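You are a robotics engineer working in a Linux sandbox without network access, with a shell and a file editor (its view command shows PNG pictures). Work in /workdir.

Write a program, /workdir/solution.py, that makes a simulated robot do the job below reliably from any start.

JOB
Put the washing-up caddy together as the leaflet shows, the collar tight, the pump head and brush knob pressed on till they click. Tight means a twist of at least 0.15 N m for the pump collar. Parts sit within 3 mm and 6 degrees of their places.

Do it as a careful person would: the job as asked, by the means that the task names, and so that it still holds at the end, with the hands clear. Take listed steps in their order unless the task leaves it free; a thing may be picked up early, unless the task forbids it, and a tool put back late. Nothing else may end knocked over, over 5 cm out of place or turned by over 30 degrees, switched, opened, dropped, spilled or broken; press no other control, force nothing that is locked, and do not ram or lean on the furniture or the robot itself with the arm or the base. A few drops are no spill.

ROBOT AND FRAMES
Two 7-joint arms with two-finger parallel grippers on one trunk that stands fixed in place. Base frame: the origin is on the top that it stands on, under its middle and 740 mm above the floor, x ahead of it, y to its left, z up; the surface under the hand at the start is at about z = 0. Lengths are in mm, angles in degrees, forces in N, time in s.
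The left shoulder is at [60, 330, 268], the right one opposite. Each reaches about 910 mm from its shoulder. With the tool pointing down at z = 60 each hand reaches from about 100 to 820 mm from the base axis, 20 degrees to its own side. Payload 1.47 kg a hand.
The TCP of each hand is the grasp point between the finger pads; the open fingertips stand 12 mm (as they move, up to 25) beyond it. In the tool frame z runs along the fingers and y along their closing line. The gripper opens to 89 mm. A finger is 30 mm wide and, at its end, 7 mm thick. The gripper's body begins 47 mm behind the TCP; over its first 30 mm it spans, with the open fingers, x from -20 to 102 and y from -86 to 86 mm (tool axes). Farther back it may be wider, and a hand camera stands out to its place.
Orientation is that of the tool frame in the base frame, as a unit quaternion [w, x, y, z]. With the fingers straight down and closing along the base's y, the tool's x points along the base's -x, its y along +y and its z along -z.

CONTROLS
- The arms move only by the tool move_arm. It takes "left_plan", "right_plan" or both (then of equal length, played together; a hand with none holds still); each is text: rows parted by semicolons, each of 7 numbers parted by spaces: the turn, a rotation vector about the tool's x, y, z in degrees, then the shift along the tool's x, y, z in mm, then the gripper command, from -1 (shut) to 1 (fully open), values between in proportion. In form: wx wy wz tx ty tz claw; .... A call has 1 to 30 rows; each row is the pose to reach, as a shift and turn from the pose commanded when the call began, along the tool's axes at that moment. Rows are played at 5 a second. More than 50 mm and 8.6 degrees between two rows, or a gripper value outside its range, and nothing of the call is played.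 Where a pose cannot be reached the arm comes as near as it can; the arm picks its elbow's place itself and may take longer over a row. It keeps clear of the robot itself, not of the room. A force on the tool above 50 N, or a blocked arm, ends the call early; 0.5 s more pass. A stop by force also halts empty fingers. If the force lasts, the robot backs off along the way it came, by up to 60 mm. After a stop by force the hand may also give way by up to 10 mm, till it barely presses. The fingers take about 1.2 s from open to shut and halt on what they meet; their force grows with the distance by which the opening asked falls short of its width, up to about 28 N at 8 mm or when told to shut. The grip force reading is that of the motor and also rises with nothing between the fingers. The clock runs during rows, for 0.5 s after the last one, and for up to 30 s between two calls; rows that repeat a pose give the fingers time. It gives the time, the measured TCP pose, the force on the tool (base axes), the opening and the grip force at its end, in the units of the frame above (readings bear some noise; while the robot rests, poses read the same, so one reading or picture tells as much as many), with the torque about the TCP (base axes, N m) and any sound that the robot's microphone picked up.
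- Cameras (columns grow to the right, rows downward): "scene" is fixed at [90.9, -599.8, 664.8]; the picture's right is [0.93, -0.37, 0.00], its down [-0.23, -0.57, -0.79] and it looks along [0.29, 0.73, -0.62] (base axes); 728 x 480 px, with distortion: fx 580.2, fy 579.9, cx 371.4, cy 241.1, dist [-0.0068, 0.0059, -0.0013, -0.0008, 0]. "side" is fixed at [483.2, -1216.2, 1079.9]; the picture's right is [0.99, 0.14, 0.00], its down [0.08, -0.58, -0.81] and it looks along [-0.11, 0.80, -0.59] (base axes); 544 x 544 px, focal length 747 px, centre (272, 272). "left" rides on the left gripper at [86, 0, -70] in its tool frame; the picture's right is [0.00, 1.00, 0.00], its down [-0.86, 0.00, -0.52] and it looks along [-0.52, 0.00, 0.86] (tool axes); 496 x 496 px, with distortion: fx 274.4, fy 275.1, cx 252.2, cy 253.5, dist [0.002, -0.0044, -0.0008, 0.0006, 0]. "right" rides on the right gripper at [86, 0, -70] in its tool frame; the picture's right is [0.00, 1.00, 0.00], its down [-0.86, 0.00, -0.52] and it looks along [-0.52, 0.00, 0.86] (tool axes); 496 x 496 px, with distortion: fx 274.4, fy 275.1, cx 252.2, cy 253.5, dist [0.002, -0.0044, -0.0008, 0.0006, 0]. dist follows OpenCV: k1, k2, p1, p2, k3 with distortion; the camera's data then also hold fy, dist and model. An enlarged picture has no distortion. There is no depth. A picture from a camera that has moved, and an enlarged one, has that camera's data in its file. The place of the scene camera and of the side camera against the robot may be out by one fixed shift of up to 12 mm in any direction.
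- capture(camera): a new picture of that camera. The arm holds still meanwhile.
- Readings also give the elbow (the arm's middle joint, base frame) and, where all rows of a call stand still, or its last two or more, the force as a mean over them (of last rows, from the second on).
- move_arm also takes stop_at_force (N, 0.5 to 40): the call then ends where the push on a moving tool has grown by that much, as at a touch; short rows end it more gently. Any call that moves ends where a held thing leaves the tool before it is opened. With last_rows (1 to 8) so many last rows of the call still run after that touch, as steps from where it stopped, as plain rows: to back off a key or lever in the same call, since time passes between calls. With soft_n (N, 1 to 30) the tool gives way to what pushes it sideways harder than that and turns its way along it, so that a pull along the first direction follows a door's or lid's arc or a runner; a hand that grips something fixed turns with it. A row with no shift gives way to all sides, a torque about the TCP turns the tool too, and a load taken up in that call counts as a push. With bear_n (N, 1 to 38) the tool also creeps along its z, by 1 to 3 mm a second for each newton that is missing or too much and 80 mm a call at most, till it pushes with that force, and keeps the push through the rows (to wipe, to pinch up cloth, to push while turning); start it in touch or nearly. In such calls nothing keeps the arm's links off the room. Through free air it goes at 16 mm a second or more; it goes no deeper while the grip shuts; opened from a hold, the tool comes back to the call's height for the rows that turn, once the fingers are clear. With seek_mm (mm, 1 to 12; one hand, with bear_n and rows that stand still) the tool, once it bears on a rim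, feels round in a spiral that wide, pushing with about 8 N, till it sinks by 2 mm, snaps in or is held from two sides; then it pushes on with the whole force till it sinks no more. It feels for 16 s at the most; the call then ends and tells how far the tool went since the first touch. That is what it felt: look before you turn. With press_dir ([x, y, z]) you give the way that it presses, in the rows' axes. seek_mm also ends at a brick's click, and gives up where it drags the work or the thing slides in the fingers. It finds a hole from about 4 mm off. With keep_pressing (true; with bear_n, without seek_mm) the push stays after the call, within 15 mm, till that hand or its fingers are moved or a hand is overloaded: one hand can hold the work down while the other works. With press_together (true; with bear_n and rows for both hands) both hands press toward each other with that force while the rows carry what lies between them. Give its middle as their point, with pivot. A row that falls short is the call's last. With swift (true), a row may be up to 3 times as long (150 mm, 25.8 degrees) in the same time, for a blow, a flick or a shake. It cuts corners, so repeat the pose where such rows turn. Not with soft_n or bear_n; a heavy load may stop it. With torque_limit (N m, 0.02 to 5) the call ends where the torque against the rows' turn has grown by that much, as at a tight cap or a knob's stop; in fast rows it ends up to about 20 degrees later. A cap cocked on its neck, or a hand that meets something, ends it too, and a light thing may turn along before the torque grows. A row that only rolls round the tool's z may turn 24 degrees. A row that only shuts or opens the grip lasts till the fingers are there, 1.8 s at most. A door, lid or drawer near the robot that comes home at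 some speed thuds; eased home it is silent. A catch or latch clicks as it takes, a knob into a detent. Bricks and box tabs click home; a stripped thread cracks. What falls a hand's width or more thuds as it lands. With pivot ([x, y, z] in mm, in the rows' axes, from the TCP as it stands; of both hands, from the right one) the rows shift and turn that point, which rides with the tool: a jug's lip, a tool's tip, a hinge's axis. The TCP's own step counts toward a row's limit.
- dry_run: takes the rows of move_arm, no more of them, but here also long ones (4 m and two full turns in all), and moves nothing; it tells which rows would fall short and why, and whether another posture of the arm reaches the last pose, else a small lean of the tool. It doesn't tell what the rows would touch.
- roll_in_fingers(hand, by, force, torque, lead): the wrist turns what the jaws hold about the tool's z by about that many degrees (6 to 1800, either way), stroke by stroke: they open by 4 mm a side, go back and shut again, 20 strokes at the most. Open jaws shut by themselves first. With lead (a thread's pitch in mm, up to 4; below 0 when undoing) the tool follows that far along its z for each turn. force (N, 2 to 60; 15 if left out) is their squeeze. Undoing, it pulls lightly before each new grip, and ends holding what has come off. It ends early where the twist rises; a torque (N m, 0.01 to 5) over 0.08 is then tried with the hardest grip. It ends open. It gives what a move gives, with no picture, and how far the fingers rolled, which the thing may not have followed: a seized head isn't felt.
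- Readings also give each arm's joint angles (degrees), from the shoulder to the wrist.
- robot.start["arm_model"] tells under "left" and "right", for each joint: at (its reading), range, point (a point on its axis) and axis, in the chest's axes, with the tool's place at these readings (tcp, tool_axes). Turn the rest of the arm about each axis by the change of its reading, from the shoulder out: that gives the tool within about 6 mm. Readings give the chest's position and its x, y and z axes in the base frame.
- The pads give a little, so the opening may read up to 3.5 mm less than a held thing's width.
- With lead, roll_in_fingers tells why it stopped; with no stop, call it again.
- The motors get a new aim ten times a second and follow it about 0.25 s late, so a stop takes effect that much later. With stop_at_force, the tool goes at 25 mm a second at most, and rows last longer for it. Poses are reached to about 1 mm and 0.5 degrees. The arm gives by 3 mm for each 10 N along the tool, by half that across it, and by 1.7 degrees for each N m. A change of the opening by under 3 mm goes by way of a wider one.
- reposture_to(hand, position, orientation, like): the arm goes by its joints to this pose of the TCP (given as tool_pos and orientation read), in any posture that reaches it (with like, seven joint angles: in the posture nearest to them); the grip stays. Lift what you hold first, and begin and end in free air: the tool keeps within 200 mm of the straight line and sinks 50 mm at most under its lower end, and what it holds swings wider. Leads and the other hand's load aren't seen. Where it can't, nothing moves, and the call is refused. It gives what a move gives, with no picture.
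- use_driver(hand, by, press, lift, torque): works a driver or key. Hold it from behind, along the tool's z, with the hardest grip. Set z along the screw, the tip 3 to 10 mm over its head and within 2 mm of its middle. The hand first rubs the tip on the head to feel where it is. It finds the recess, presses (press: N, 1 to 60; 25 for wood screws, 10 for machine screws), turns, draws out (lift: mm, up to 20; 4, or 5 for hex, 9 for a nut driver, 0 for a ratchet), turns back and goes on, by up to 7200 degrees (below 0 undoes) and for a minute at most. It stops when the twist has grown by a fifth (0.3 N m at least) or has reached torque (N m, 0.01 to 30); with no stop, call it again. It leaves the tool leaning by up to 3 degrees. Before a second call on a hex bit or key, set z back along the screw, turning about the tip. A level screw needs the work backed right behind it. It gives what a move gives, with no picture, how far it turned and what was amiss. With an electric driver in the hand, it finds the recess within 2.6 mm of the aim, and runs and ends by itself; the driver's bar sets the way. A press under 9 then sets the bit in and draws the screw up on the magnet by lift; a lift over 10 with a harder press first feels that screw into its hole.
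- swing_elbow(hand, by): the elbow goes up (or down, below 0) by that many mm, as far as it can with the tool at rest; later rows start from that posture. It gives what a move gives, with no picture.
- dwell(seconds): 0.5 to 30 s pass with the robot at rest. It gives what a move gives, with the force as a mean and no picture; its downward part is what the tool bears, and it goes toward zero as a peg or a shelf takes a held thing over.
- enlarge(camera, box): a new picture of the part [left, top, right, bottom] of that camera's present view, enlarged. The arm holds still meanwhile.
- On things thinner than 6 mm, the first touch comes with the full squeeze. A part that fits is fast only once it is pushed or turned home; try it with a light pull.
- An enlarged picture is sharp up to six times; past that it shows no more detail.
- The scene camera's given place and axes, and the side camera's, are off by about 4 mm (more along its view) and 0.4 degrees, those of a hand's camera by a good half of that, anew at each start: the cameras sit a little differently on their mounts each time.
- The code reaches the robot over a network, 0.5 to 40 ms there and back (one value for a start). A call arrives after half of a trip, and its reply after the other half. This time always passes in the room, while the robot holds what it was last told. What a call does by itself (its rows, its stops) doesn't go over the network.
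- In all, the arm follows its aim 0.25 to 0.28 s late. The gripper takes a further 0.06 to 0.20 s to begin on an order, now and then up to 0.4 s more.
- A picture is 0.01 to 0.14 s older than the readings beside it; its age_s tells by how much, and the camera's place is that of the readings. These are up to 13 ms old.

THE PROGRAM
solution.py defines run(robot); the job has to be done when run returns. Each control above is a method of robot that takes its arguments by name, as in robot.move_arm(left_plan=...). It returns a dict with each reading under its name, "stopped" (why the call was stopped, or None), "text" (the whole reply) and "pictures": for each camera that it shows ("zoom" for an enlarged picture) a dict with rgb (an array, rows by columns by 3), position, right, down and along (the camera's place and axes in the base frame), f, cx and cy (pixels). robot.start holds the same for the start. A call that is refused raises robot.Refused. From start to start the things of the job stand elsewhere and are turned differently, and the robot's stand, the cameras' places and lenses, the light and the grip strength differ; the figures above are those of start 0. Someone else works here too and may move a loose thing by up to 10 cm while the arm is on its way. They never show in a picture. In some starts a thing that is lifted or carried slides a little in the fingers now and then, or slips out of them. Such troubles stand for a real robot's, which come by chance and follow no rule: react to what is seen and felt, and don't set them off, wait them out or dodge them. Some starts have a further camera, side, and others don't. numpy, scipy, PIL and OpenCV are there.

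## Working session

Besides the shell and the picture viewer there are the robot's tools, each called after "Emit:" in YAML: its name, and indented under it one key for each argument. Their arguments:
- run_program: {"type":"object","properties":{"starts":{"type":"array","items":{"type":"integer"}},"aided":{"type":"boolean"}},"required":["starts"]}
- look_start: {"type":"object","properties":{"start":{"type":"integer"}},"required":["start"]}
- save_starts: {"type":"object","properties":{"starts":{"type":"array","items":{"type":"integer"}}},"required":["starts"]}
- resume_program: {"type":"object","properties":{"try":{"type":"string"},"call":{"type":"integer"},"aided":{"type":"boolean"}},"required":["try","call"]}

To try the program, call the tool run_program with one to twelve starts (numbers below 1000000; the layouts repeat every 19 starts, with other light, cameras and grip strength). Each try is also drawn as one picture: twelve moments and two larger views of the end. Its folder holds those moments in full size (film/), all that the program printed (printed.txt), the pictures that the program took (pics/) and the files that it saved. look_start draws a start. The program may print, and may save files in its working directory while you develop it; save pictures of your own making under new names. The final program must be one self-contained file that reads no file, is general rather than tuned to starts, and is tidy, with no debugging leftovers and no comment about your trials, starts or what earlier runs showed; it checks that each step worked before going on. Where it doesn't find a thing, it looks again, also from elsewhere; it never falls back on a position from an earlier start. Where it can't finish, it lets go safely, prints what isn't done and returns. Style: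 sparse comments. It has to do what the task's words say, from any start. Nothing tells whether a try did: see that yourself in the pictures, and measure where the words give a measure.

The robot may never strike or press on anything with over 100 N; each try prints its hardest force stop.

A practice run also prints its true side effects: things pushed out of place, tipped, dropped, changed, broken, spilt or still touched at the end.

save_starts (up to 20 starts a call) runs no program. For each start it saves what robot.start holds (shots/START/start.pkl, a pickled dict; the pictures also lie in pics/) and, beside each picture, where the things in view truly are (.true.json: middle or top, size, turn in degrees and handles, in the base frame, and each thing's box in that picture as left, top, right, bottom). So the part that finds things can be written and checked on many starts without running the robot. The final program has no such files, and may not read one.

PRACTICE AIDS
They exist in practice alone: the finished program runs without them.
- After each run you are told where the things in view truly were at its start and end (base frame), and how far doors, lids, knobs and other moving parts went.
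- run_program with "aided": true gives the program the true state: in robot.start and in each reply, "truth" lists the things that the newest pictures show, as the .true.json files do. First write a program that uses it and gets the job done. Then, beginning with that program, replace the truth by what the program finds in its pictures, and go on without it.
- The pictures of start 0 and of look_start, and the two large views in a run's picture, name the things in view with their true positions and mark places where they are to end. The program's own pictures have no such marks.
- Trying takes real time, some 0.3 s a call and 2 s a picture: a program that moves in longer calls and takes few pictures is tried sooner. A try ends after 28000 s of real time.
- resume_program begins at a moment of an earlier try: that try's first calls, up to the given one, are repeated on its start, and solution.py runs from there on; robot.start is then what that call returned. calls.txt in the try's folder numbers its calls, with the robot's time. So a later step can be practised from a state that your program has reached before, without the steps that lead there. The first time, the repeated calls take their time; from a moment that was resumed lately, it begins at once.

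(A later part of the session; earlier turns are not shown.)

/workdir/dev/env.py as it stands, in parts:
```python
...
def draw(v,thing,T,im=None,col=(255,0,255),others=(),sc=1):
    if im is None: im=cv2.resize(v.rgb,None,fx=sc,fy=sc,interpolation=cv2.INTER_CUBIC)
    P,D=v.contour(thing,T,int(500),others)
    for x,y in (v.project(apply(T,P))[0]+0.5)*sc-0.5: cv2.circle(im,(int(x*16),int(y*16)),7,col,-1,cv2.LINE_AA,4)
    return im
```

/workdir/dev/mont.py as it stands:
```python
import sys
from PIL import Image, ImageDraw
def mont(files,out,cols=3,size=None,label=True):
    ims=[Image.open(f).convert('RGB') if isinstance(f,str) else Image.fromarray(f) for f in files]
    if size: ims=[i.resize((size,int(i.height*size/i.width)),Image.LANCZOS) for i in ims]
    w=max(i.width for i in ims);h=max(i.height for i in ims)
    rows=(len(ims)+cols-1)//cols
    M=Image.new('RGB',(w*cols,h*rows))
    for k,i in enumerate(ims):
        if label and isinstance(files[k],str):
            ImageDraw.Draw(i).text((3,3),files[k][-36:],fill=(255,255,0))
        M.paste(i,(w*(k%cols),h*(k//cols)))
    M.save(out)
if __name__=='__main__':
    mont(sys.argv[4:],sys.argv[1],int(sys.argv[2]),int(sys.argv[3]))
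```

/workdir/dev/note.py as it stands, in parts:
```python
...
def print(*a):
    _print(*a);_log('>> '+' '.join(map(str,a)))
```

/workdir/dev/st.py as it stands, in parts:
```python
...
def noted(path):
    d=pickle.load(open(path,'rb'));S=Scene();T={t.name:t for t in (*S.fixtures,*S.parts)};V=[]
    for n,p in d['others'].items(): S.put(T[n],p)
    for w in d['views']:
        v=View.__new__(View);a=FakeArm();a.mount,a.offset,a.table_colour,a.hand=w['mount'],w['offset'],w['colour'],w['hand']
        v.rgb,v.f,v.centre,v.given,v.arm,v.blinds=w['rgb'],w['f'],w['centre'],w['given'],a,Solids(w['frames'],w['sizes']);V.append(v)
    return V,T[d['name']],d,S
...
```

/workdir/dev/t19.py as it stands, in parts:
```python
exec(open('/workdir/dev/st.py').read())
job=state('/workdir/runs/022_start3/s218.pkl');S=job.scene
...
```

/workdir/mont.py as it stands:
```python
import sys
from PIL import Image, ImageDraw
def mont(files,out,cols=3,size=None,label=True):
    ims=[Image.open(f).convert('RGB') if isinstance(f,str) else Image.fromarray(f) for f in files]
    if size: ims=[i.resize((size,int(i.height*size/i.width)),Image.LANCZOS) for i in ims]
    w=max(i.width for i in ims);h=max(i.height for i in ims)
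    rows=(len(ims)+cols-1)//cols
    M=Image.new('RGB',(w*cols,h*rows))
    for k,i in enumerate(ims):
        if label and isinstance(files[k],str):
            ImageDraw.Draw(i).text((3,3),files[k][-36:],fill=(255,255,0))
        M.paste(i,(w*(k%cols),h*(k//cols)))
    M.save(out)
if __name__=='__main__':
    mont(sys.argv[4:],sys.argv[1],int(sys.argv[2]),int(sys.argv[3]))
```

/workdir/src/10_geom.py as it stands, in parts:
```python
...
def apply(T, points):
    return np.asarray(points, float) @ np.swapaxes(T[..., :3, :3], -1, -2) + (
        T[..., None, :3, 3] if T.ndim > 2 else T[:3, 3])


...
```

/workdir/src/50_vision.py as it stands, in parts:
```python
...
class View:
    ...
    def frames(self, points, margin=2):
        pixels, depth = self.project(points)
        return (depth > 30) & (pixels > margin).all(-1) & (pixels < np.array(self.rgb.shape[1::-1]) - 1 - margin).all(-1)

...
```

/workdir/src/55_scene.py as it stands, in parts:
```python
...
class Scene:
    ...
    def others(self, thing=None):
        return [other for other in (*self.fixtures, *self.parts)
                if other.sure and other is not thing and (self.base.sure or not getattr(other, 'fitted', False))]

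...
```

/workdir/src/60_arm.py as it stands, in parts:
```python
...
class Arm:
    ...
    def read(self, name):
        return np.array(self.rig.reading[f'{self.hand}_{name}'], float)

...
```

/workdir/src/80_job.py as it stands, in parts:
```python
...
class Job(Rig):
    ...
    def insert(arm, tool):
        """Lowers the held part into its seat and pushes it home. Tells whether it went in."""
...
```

```bash
cd /workdir; cat runs/025_start3/notes.txt | cut -c1-200; cat runs/025_start3/printed.txt; grep -n "STOP" runs/025_start3/trace.txt | cut -c1-150; tail -25 runs/025_start3/trace.txt | cut -c1-170
```

```text
#0 c218 2s pick grate 27.80 [ 297.1 -240.8  136.4] z[   0    0 -100] x-1 left w2.6 tilt0 c13
#1 c226 31s take grate 0.63 [ 296.6 -274.4   24. ] z[  0   0 100] x89
#2 c240 78s parent base 0.53 d[-0.3  0.4 -0. ] r[ 0.  0. -0.]
#3 c240 78s in hand grate 0.67 d[ 0.1  0.6 -0.7] r[ 0.7 -0.1 -0. ]
#4 c243 88s lowered grate -0.20 d[ 0.3 -0.4 -0.2] r[ 0.3  0.  -0.2] 
#5 c247 94s verify grate 0.67 d[ 0.4 -0.7 -0.8] r[-0.7  0.1  0. ]
#6 c247 94s pick brush head 0.00 [ 376.8 -236.8  133.5] z[   0    0 -100] x-28 right w47 tilt0 c10
#7 c253 112s take brush head 0.50 [ 377.5 -236.5   24. ] z[  0   0 100] x2
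#8 c267 146s parent base 0.61 d[ 0.5 -0.2 -0. ] r[ 0.  0. -0.]
#9 c267 146s in hand brush head 0.60 d[ 0.9 -0.2  0.4] r[-0.2 -0.3 -0. ]
#10 c269 153s lowered brush head 0.22 d[-0.8 -0.7  0.2] r[0.1 0.  0.1] 
#11 c273 159s verify brush head 0.65 d[-1.3 -0.7  0.1] r[ 0.1  0.5 -0. ]
#12 c273 159s pick knob 0.00 [ 374.9 -338.2  130.7] z[   0    0 -100] x-29 right w36 tilt0 c7
#13 c277 165s take knob 0.51 [ 375.3 -337.6   24. ] z[  0   0 100] x1
#14 c287 188s parent brush head 0.62 d[-0.1  0.1  0. ] r[-0.  0. -0.]
#15 c287 188s in hand knob 0.58 d[-0.7  0.6 -0.2] r[-0.  -0.3  0. ]
#16 c289 195s lowered knob 0.44 d[0.6 0.4 0.4] r[ 0.3 -0.  -0. ] heard: snap
#17 c290 200s pushed knob 0.04 d[ 0.7 -0.1  0. ] r[ 0.3 -0.  -0. ] 
#18 c294 206s verify knob 0.52 d[ 0.4 -0.1  0.3] r[ 1.6 -0.2  0. ]
#19 c294 207s pick rail 0.00 [ 441.1 -278.5  214.4] z[   0    0 -100] x-91 right w6 tilt0 c4
#20 c297 211s take rail 0.64 [ 441.6 -279.1    4. ] z[  0   0 100] x-1
#21 c311 253s parent base 0.76 d[-0.2 -0.3  0. ] r[-0. -0. -0.]
#22 c311 253s in hand rail 0.69 d[-0.7  1.5  0.4] r[ 0.4  0.  -0.4]
#23 c313 263s lowered rail -1.98 d[ 0.   0.1 -2. ] r[-0. -0. -0.] 
#24 c317 273s verify rail 0.66 d[ 0.2  1.3 -2.1] r[ 0.5 -0.1 -0.1]
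>> The caddy is put together.
The caddy is put together.
51:c269 move_arm stop_at_force=4 | r [334.5, -15.6, 62.4] w46.4 F[0.2, 0.1, 1.1] STOP stopped in row 10 (right hand): the force on the tool change
71:c289 move_arm stop_at_force=4 | r [336.0, -15.8, 91.4] w34.8 F[-0.2, -0.4, 0.4] STOP stopped in row 9 (right hand): the force on the tool changed
72:c290 move_arm stop_at_force=22 | r [336.1, -16.3, 91.0] w34.8 F[-0.4, -0.7, 0.9] STOP stopped in row 7 (right hand): the force on the tool changed
c297 enlarge camera=right box=[125  80 380 334]
c298 move_arm  | r [441.1, -278.4, 176.5] w19.4 F[0.1, -1.0, 0.0]
c299 move_arm stop_at_force=5 | r [440.8, -278.4, 143.6] w19.4 F[0.1, 0.6, -0.2]
c300 move_arm  | r [440.5, -278.4, 143.8] w5.8 F[-0.6, -0.9, 0.2]
c301 move_arm  | r [441.7, -279.3, 184.6] w5.8 F[-0.3, 0.6, -0.5]
c302 reposture_to hand=left like=[ 40. -35.  -3. 146. -30.  60. -36.] | l [386.6, 188.5, 275.3] w88.9 F[0.3, -0.6, 0.0]
c303 reposture_to hand=left like=[  4. -33.  -2. 133. -15.  75.  25.] | l [393.4, 374.3, 324.3] w88.9 F[0.3, 0.4, -0.4]
c304 reposture_to hand=left like=[-33. -31.  -0. 121.  -0.  91.  87.] | l [319.9, 500.4, 380.3] w88.9 F[-0.5, 0.0, 0.6]
c305 reposture_to hand=right like=[ 21. -13.   8. 118.  -0.  52.  99.] | r [497.0, -86.3, 350.0] w5.8 F[-0.5, 0.0, -0.2]
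c306 reposture_to hand=right like=[ 59.  -4.  -1. 127.  -0.  58.  67.] | r [293.0, 38.2, 198.9] w5.8 F[-1.2, 0.2, -1.0]
c307 move_arm stop_at_force=5 | r [294.5, 38.9, 188.7] w5.8 F[-0.4, 0.4, -0.3]
c308 reposture_to hand=left like=[ -8. -26.   1. 141.  32.  72.  70.] | l [394.2, 261.1, 252.6] w88.9 F[-0.5, 0.3, 0.7]
c309 reposture_to hand=left like=[ 16. -20.   3. 161.  63.  53.  52.] | l [307.4, 107.0, 137.2] w88.9 F[0.6, -0.1, -0.9]
c310 enlarge camera=right box=[107  73 396 361]
c311 enlarge camera=left box=[ 87  61 413 386]
c312 move_arm stop_at_force=5 | r [294.4, 38.4, 179.5] w5.8 F[-0.3, -0.1, -0.4]
c313 move_arm stop_at_force=4 | r [294.6, 38.8, 153.0] w5.8 F[0.1, 0.3, 2.5]
c314 move_arm  | r [294.1, 37.8, 151.1] w16.2 F[-0.1, -0.7, -0.4]
c315 move_arm  | r [293.8, 38.8, 221.6] w16.2 F[-0.3, -0.7, 0.4]
c316 enlarge camera=right box=[130  75 371 315]
c317 enlarge camera=left box=[ 91  42 409 360]
c318 reposture_to hand=left like=[ -9. -26.   2. 141.  32.  72.  69.] | l [394.3, 262.2, 253.4] w88.9 F[-0.4, -0.2, -0.6]
c319 reposture_to hand=left like=[-33. -31.  -0. 121.  -0.  91.  87.] | l [319.0, 500.7, 380.7] w88.9 F[-0.8, -0.3, 0.7]
c320 reposture_to hand=right like=[ 11. -18.   1. 122.  -0.  76.  77.] | r [435.6, -247.2, 307.5] w16.2 F[0.5, -0.4, -0.8]
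c321 reposture_to hand=right like=[-33. -31.  -0. 121.  -0.  91.  87.] | r [319.8, -499.4, 380.0] w16.2 F[0.3, -0.4, -0.5]
```

View /workdir/runs/025_start3/film.png

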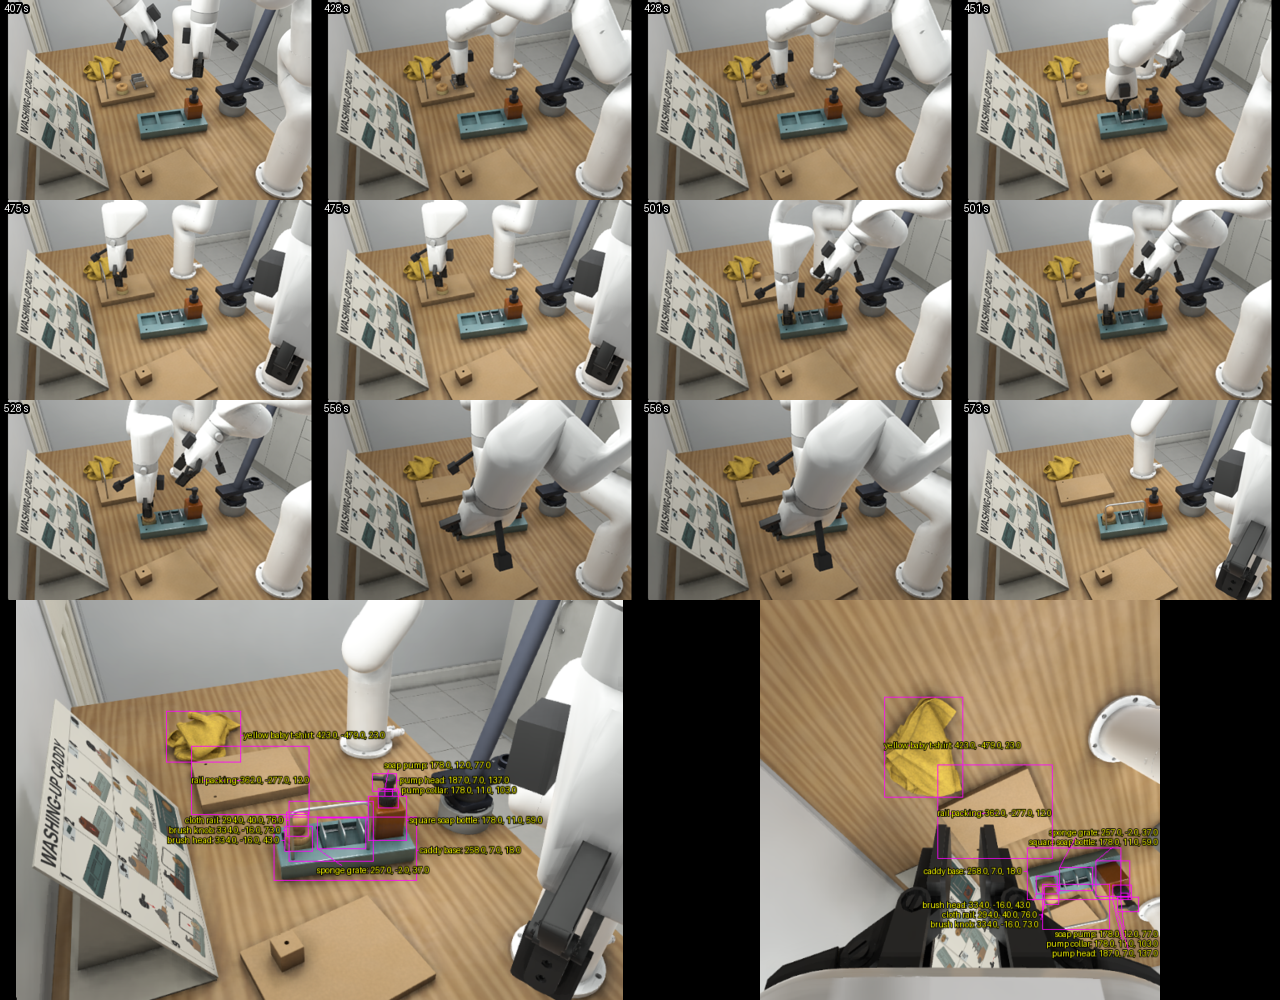

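```bash
cd /workdir; grep -n "pump head" runs/021_start3/notes.txt | cut -c1-200; grep -n "pump head" runs/022_start3/notes.txt | cut -c1-200; ls runs/021_start3/n*.pkl | tr '\n' ' '
```

```text
9:#8 c55 137s search pump head 0.70 [486.    1.8   0. ] z[  0   0 100] x80
45:#40 c186 648s pick pump head 0.00 [486.    1.8 104.3] z[   0    0 -100] x-100 right w22 tilt0 c10
46:#41 c189 656s take pump head 0.74 [485.9   1.9   0. ] z[  0   0 100] x82
48:#43 c203 696s in hand pump head 0.57 d[-0.1  0.3  0.2] r[ -0.1   0.5 -15.7]
49:>> Trying again: the pump head has shifted in the fingers
51:#45 c212 721s in hand pump head 0.59 d[ 0.1  0.6 -0.3] r[ 0.2 -0.2  0. ]
52:#46 c219 740s lowered pump head 6.13 d[-0.2  0.1  6.1] r[ 0.2 -0.1  0.3] 
54:#47 c220 747s pushed pump head 0.43 d[0.6 1.7 0.4] r[ 0.6 -0.2  0.3] heard: snap
56:#48 c233 788s search pump head 0.35 [156.1 -18.1  46. ] z[-99  16   0] x81
57:#49 c242 810s confirm pump head 0.26 [151.2  -2.4  59.2] z[-88  16 -44] x119
58:#50 c242 822s search pump head 0.26 [211.8  12.3  54.4] z[13 99 -3] x4
59:#51 c249 861s confirm pump head 0.23 [198.5  25.9  36.6] z[ 98 -15 -16] x-99
60:#52 c291 964s search pump head 0.39 [ 302.8 -283.4   35. ] z[ 99 -15   0] x81
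61:#53 c297 1001s confirm pump head 0.21 [ 305.2 -283.9   35. ] z[100   5   0] x-87
62:#54 c297 1001s search pump head 0.38 [161.6 -29.8  46. ] z[14 99  0] x-8
63:#55 c303 1026s confirm pump head 0.32 [175.9 -21.1  46.3] z[-10 -89 -44] x-18
64:#56 c303 1280s search pump head 0.45 [ 289.8 -287.2   30.2] z[-97 -12  22] x99
65:#57 c310 1325s confirm pump head 0.26 [ 290.8 -295.1   32.4] z[-12  99  11] x9
66:#58 c310 1325s search pump head 0.29 [ 312.1 -263.    23.8] z[  2 100  -2] x179
67:#59 c317 1352s confirm pump head 0.17 [ 311.3 -223.2   24.3] z[  0 -99 -14] x-176
68:#60 c343 1395s search pump head 0.38 [ 289.6 -265.    35. ] z[-99  15   0] x-99
69:#61 c349 1419s confirm pump head 0.23 [ 275.7 -278.3   47.7] z[-72  -4 -69] x90
70:#62 c349 1419s search pump head 0.35 [ 289.1 -285.5   35. ] z[-99  16   0] x-99
71:#63 c356 1441s confirm pump head 0.25 [ 277.9 -292.5   48.2] z[-90   0 -43] x74
72:#64 c356 1642s search pump head 0.44 [532.9  -6.2  20.9] z[-91   3 -42] x-95
73:#65 c364 1671s confirm pump head 0.22 [502.9 -22.4   5.9] z[100   0  10] x89
74:#66 c364 1671s search pump head 0.42 [ 533.6 -162.1   22.8] z[-66  -2 -75] x-104
75:#67 c370 1689s confirm pump head 0.20 [ 533.3 -158.9   27.3] z[-97  -1 -22] x83
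76:>> Stopping: the pump head is not to be found
77:>> Not done: pump head, grate, brush head, knob, rail
1:#0 c186 375s pick pump head 0.00 [486.    1.8 104.3] z[   0    0 -100] x-100 right w22 tilt0 c10
2:#1 c189 379s take pump head 0.74 [485.9   2.2   0. ] z[  0   0 100] x80
4:#3 c202 395s in hand pump head 0.64 d[-0.7 -0.1  0.9] r[ 0.3  1.3 17.7]
6:#5 c207 402s in hand pump head 0.63 d[0.1 0.1 0.1] r[ 0.2 -0.1  0.1]
7:#6 c213 408s lowered pump head 5.54 d[-0.2 -0.7  5.5] r[-0.4  0.1  0. ] 
9:#7 c214 411s pushed pump head 0.54 d[0.6 1.2 0.5] r[-0.  -0.1  0. ] heard: snap
10:#8 c218 414s verify pump head 0.66 d[0.4 0.2 0.7] r[-0.1  0.   0.2]
runs/021_start3/n14.pkl runs/021_start3/n15.pkl runs/021_start3/n16.pkl runs/021_start3/n18.pkl runs/021_start3/n19.pkl runs/021_start3/n2.pkl runs/021_start3/n22.pkl runs/021_start3/n24.pkl runs/021_start3/n25.pkl runs/021_start3/n26.pkl runs/021_start3/n29.pkl runs/021_start3/n31.pkl runs/021_start3/n32.pkl runs/021_start3/n33.pkl runs/021_start3/n35.pkl runs/021_start3/n36.pkl runs/021_start3/n39.pkl runs/021_start3/n41.pkl runs/021_start3/n42.pkl runs/021_start3/n43.pkl runs/021_start3/n44.pkl runs/021_start3/n45.pkl runs/021_start3/n49.pkl runs/021_start3/n51.pkl runs/021_start3/n53.pkl runs/021_start3/n55.pkl runs/021_start3/n57.pkl runs/021_start3/n59.pkl runs/021_start3/n61.pkl runs/021_start3/n63.pkl runs/021_start3/n65.pkl runs/021_start3/n67.pkl 
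```

```bash
cd /workdir; python dev/st.py 022 3 5 8; ls runs/022_start3/n*.pkl | tr '\n' ' '; grep -n "^c2[01]" runs/022_start3/trace.txt | cut -c1-160
```

```text
runs/022_start3/n1.pkl runs/022_start3/n10.pkl runs/022_start3/n11.pkl runs/022_start3/n12.pkl runs/022_start3/n15.pkl runs/022_start3/n17.pkl runs/022_start3/n18.pkl runs/022_start3/n19.pkl runs/022_start3/n2.pkl runs/022_start3/n22.pkl runs/022_start3/n3.pkl runs/022_start3/n4.pkl runs/022_start3/n5.pkl runs/022_start3/n8.pkl 14:c200 reposture_to hand=left like=[ -9.   6.  52. 104.  19.  99.  42.] | l [291.2, 11.4, 292.4] w89.0 F[-0.6, 0.1, 0.5]
15:c201 enlarge camera=right box=[167 201 337 372]
16:c202 enlarge camera=left box=[210 156 297 242]
17:c203 reposture_to hand=right like=[ 80. -19.  -8. 142.  -4.  57. -78.] | r [176.8, 11.5, 191.1] w22.0 F[-0.4, -0.4, -0.3]
18:c204 move_arm stop_at_force=6 | r [176.4, 11.3, 180.8] w22.0 F[0.5, 0.6, -0.6]
19:c205 reposture_to hand=left like=[ 29.  15.  22.  91.  13. 106.  32.] | l [282.1, -23.1, 292.7] w89.0 F[0.2, 0.6, 0.2]
20:c206 enlarge camera=right box=[168 203 338 374]
21:c207 enlarge camera=left box=[211 154 299 242]
22:c208 move_arm stop_at_force=5 | r [178.2, 12.1, 168.2] w22.0 F[0.2, -0.5, -0.7]
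23:c209 move_arm  | r [176.7, 12.4, 169.7] w22.0 F[-0.3, -1.4, 0.1]
24:c210 move_arm  | r [176.5, 12.6, 168.1] w22.0 F[0.2, -0.5, -0.5]
25:c211 move_arm  | r [177.2, 10.6, 167.9] w22.0 F[0.5, 0.3, -0.1]
26:c212 move_arm  | r [176.7, 11.8, 169.8] w22.0 F[0.6, -0.2, -0.6]
27:c213 move_arm stop_at_force=5 | r [176.9, 11.1, 163.3] w22.0 F[0.1, -0.4, -0.7] STOP stopped in row 6 (right hand): the force on the tool changed
28:c214 move_arm stop_at_force=22 | r [177.7, 13.0, 158.3] w21.8 F[-0.4, 0.3, 0.4] STOP stopped in row 10 (right hand): the force on the tool change
29:c215 move_arm  | r [177.2, 12.5, 158.5] w32.4 F[0.0, 0.6, -0.2]
30:c216 move_arm  | r [176.5, 13.0, 228.0] w32.4 F[-0.1, 0.0, -0.3]
31:c217 enlarge camera=right box=[189 171 314 296]
32:c218 enlarge camera=left box=[212 145 298 231]
33:c219 move_arm  | r [176.6, 13.1, 227.8] w16.5 F[-0.6, 1.0, 0.1]
```

View /workdir/v/n.png

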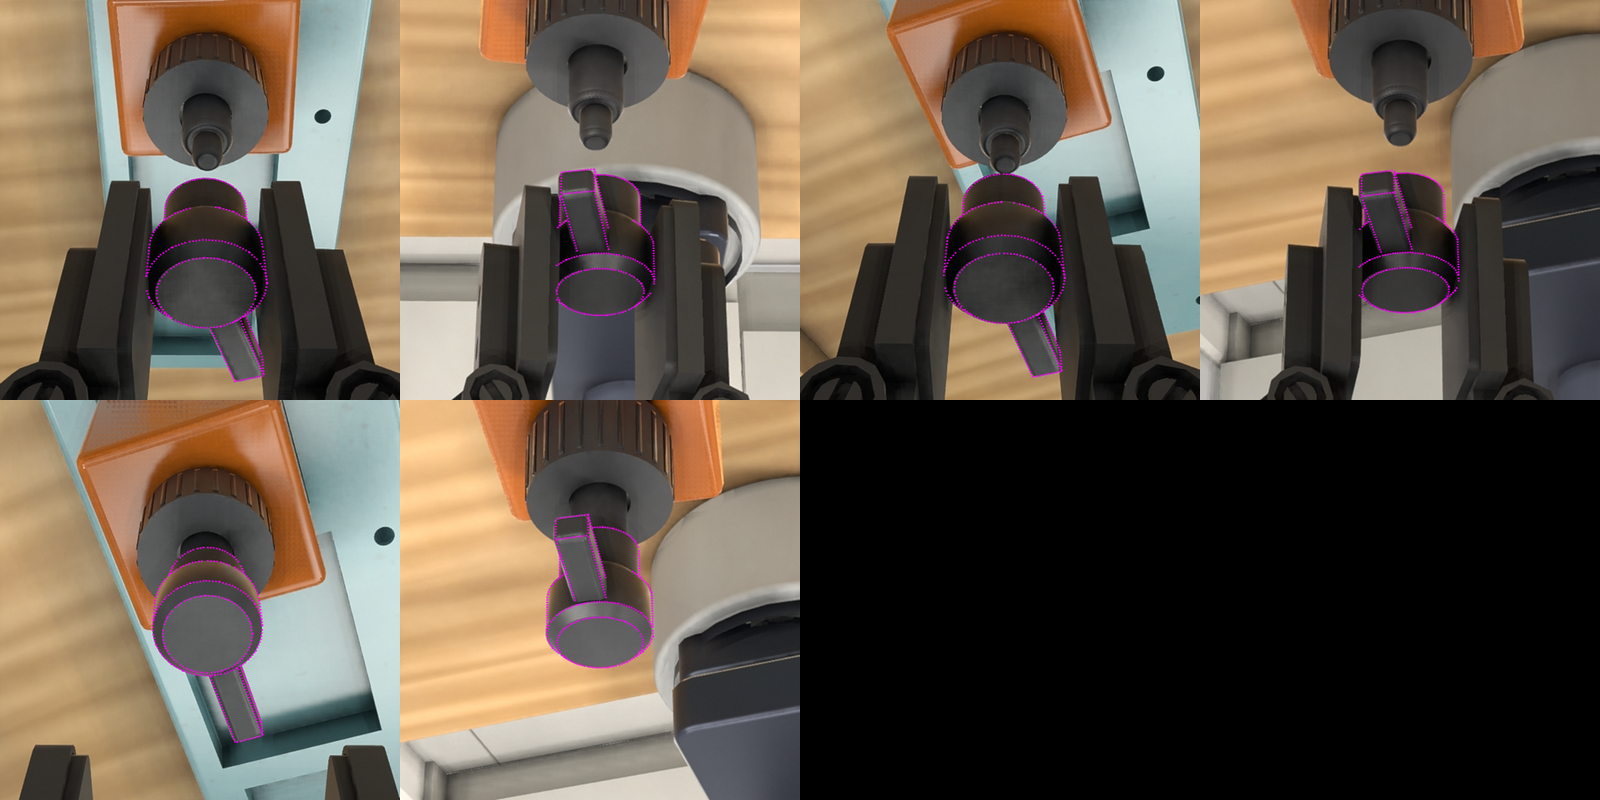

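```bash
cd /workdir; cat > dev/t17.py <<'E'
exec(open('/workdir/dev/st.py').read())
ims=[]
for k in (2,5,8,11,14,18,21,24):
    V,th,d,S=noted(f'/workdir/runs/025_start3/n{k}.pkl');h=S.parts[3]
    for v in V:
        if v.frames(apply(h.pose,[[20,0,18]]),-10).all():
            im=draw(v,h,h.pose,others=S.others(h));cv2.putText(im,f'{k}{v.arm.hand}',(5,25),0,1,(255,0,0),2);ims.append(im)
print(len(ims));mont(ims,'/workdir/v/n.png',4,400)
E
python dev/t17.py; python mont.py v/a.png 2 800 runs/025_start3/film/00* runs/025_start3/film/03* runs/025_start3/film/04* runs/025_start3/film/06*; head -36 runs/025_start3/trace.txt | cut -c1-150
```

```text
3
c219 move_arm  | l [282.3, -22.9, 291.9] w16.4 F[-0.3, -0.4, 0.7]
c220 reposture_to hand=right like=[ 63. -51.  11. 109.  -3.  91.  -3.] | r [118.1, -83.7, 560.5] w31.8 F[-0.3, 0.3, 0.1]
c221 reposture_to hand=right like=[ 72. -44.  -1. 111. -20.  97.  38.] | r [230.5, -118.0, 515.9] w31.8 F[0.0, 0.8, -0.4]
c222 reposture_to hand=right like=[ 37. -39.  -1. 114. -14.  95.  54.] | r [323.6, -212.9, 469.1] w31.8 F[-1.1, -0.1, 1.1]
c223 reposture_to hand=right like=[  2. -35.  -1. 117.  -7.  93.  71.] | r [360.2, -352.8, 424.4] w31.8 F[0.2, 0.3, 0.1]
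c224 reposture_to hand=right like=[-33. -31.  -0. 121.  -0.  91.  87.] | r [319.7, -499.9, 380.2] w31.8 F[0.8, 0.1, -0.5]
c225 reposture_to hand=left like=[66. 34.  2. 86. -2. 61. 67.] | l [296.9, -240.5, 136.5] w16.4 F[0.1, 0.4, 0.2]
c226 enlarge camera=left box=[202 134 403 335]
c227 move_arm  | l [296.7, -240.5, 98.5] w16.4 F[0.8, 0.7, -0.3]
c228 move_arm stop_at_force=5 | l [297.2, -240.3, 66.1] w16.4 F[0.1, -0.2, 0.8]
c229 move_arm  | l [297.2, -240.2, 66.0] w2.9 F[0.9, 0.1, 0.4]
c230 move_arm  | l [297.8, -240.6, 107.1] w2.9 F[-1.2, 0.5, 0.0]
c231 reposture_to hand=left like=[ 62.  13.   0. 110.  -2.  57.  12.] | l [308.4, -128.7, 175.6] w2.9 F[-0.2, -0.7, -0.9]
c232 reposture_to hand=left like=[ 59. -10.  -3. 132.  -1.  58. -43.] | l [290.4, -6.8, 202.1] w2.9 F[-0.1, -0.1, -0.6]
c233 move_arm stop_at_force=5 | l [289.2, -7.1, 92.3] w2.9 F[-0.4, -0.4, -0.5]
c234 move_arm  | r [319.9, -499.6, 380.1] w88.7 F[-0.4, 0.3, 0.4]
c235 reposture_to hand=right like=[  4. -44.   2. 137.  -7.  87.  30.] | r [320.4, -332.0, 335.9] w88.7 F[-1.0, 0.0, -0.1]
c236 reposture_to hand=right like=[ 41. -57.   5. 152. -15.  83. -28.] | r [256.4, -223.2, 284.5] w88.7 F[-0.5, -0.8, 0.1]
c237 reposture_to hand=right like=[ 78. -71.   7. 168. -22.  79. -85.] | r [179.8, -163.8, 228.8] w88.7 F[0.6, -0.3, 0.0]
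c238 reposture_to hand=right like=[ 92. -42.  -2. 165. -44.  53. -83.] | r [161.6, -39.7, 191.6] w88.7 F[-0.3, -1.4, 0.0]
c239 enlarge camera=left box=[174 137 456 419]
c240 enlarge camera=right box=[178 117 335 274]
c241 move_arm stop_at_force=5 | l [289.7, -7.6, 83.4] w2.9 F[-0.5, -0.2, -0.2]
c242 move_arm stop_at_force=4 | l [290.5, -7.9, 63.3] w2.9 F[-0.5, -0.1, -0.8]
c243 move_arm  | l [290.4, -7.8, 64.0] w2.9 F[-0.1, 0.1, 0.2]
c244 move_arm  | l [290.6, -7.6, 63.8] w12.6 F[0.6, 0.7, 0.3]
c245 move_arm  | l [290.0, -6.1, 134.0] w12.6 F[0.2, -0.6, -0.4]
c246 enlarge camera=left box=[195 127 405 337]
c247 enlarge camera=right box=[179 106 332 260]
c248 move_arm  | r [161.6, -39.6, 191.5] w60.9 F[-0.1, 0.0, -0.2]
c249 reposture_to hand=left like=[ 10. -18.   1. 130.   1.  68.  21.] | l [436.5, 254.2, 261.1] w12.6 F[-0.4, 0.0, 0.2]
c250 reposture_to hand=left like=[-33. -31.  -0. 121.  -0.  91.  87.] | l [319.6, 499.9, 379.8] w12.6 F[-0.7, 0.0, -0.4]
c251 reposture_to hand=right like=[ 57. -30.  -4. 159. -24.  49. -19.] | r [282.7, -113.5, 157.5] w60.9 F[-0.4, 0.3, -0.5]
c252 reposture_to hand=right like=[ 24. -19.  -8. 153.  -4.  46.  47.] | r [377.4, -236.3, 133.5] w60.9 F[0.5, -0.1, -0.2]
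c253 enlarge camera=right box=[182 169 324 311]
c254 move_arm  | r [377.9, -234.5, 95.7] w60.9 F[0.0, 0.2, 0.6]
```

View /workdir/v/n.png

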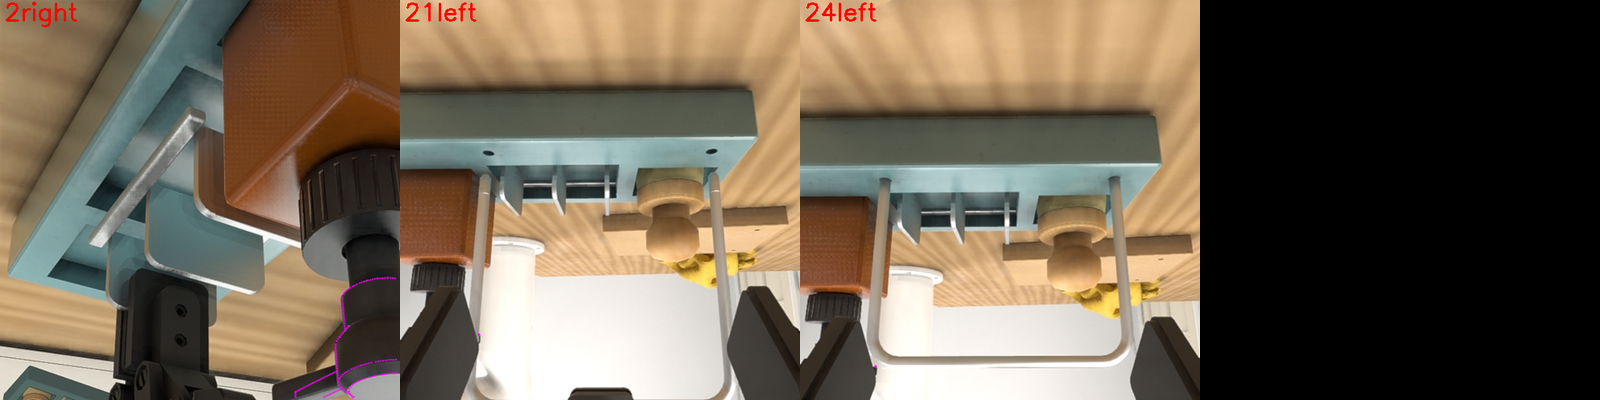

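View /workdir/v/a.png

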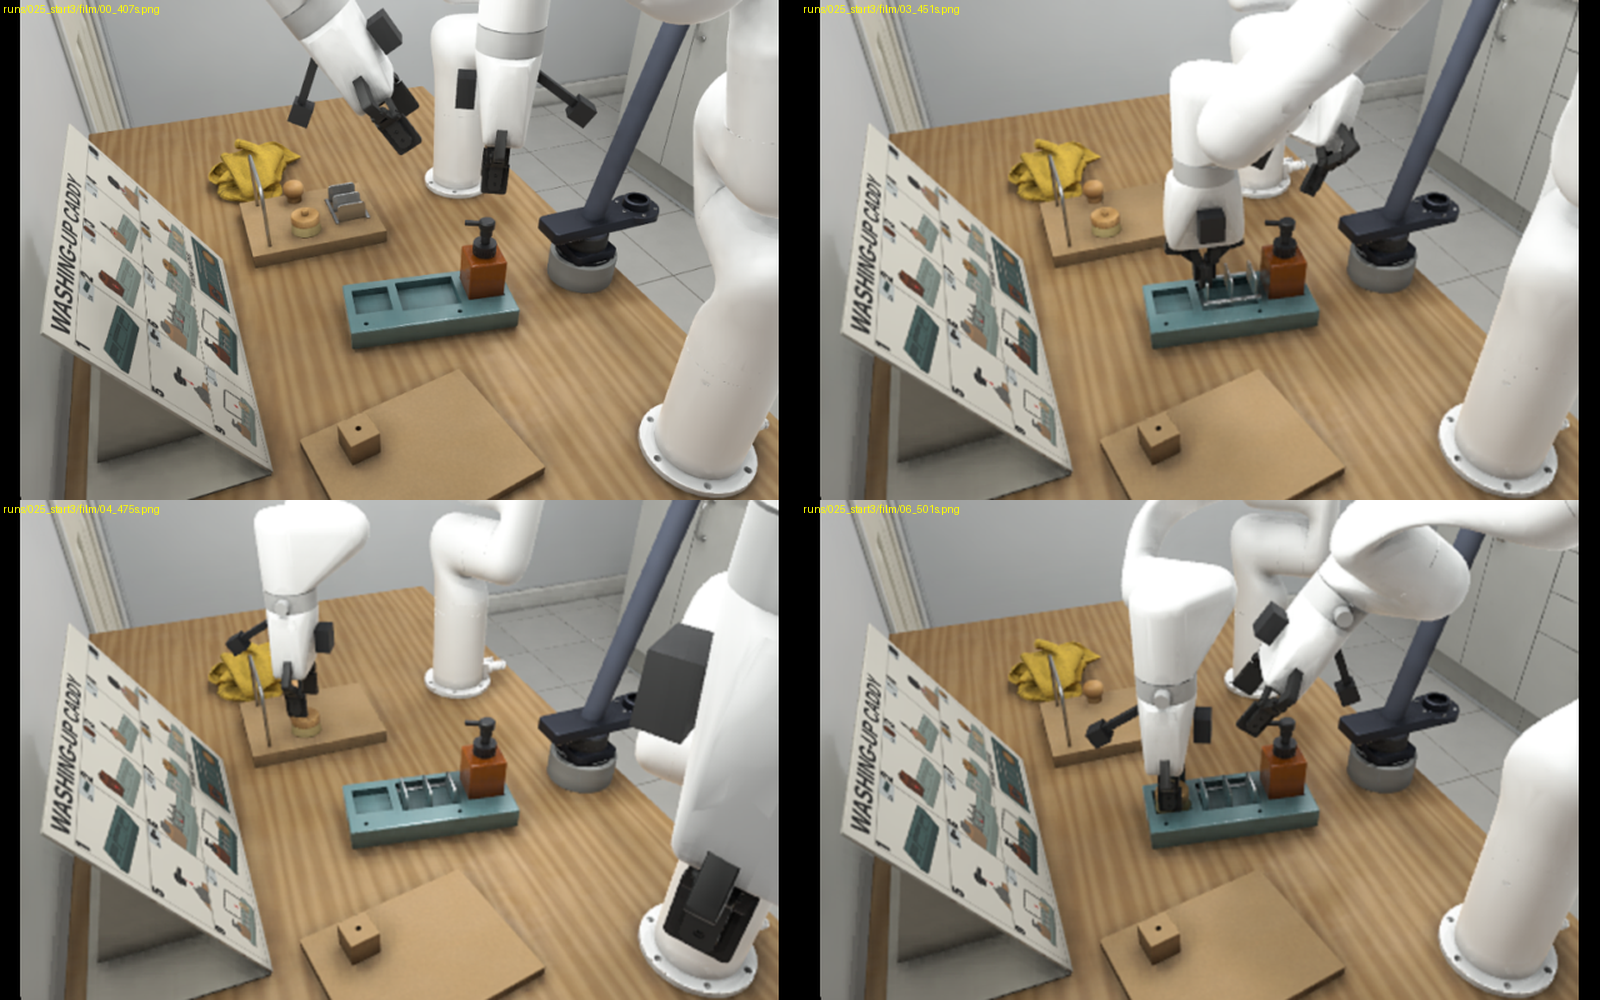

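```bash
cd /workdir; cat > dev/t20.py <<'E'
import cv2,glob,sys
sys.path.insert(0,'/workdir')
from mont import mont
ims=[]
for r in ('022','025'):
  for f in sorted(glob.glob(f'/workdir/runs/{r}_start3/film/*')):
    im=cv2.imread(f)[:,:,::-1];c=cv2.resize(im[160:225,355:420],None,fx=4,fy=4,interpolation=cv2.INTER_CUBIC);cv2.putText(c,r+f[-9:-4],(3,20),0,.7,(255,0,0),2);ims.append(c)
mont(ims,'/workdir/v/a.png',6,260)
E
python dev/t20.py; sed -n 214,220p runs/022_start3/calls.txt
```

```text
214 403.0 s move_arm
215 404.1 s move_arm
216 406.4 s move_arm
217 406.4 s enlarge
218 406.5 s enlarge
219 407.9 s move_arm
220 414.0 s reposture_to
```

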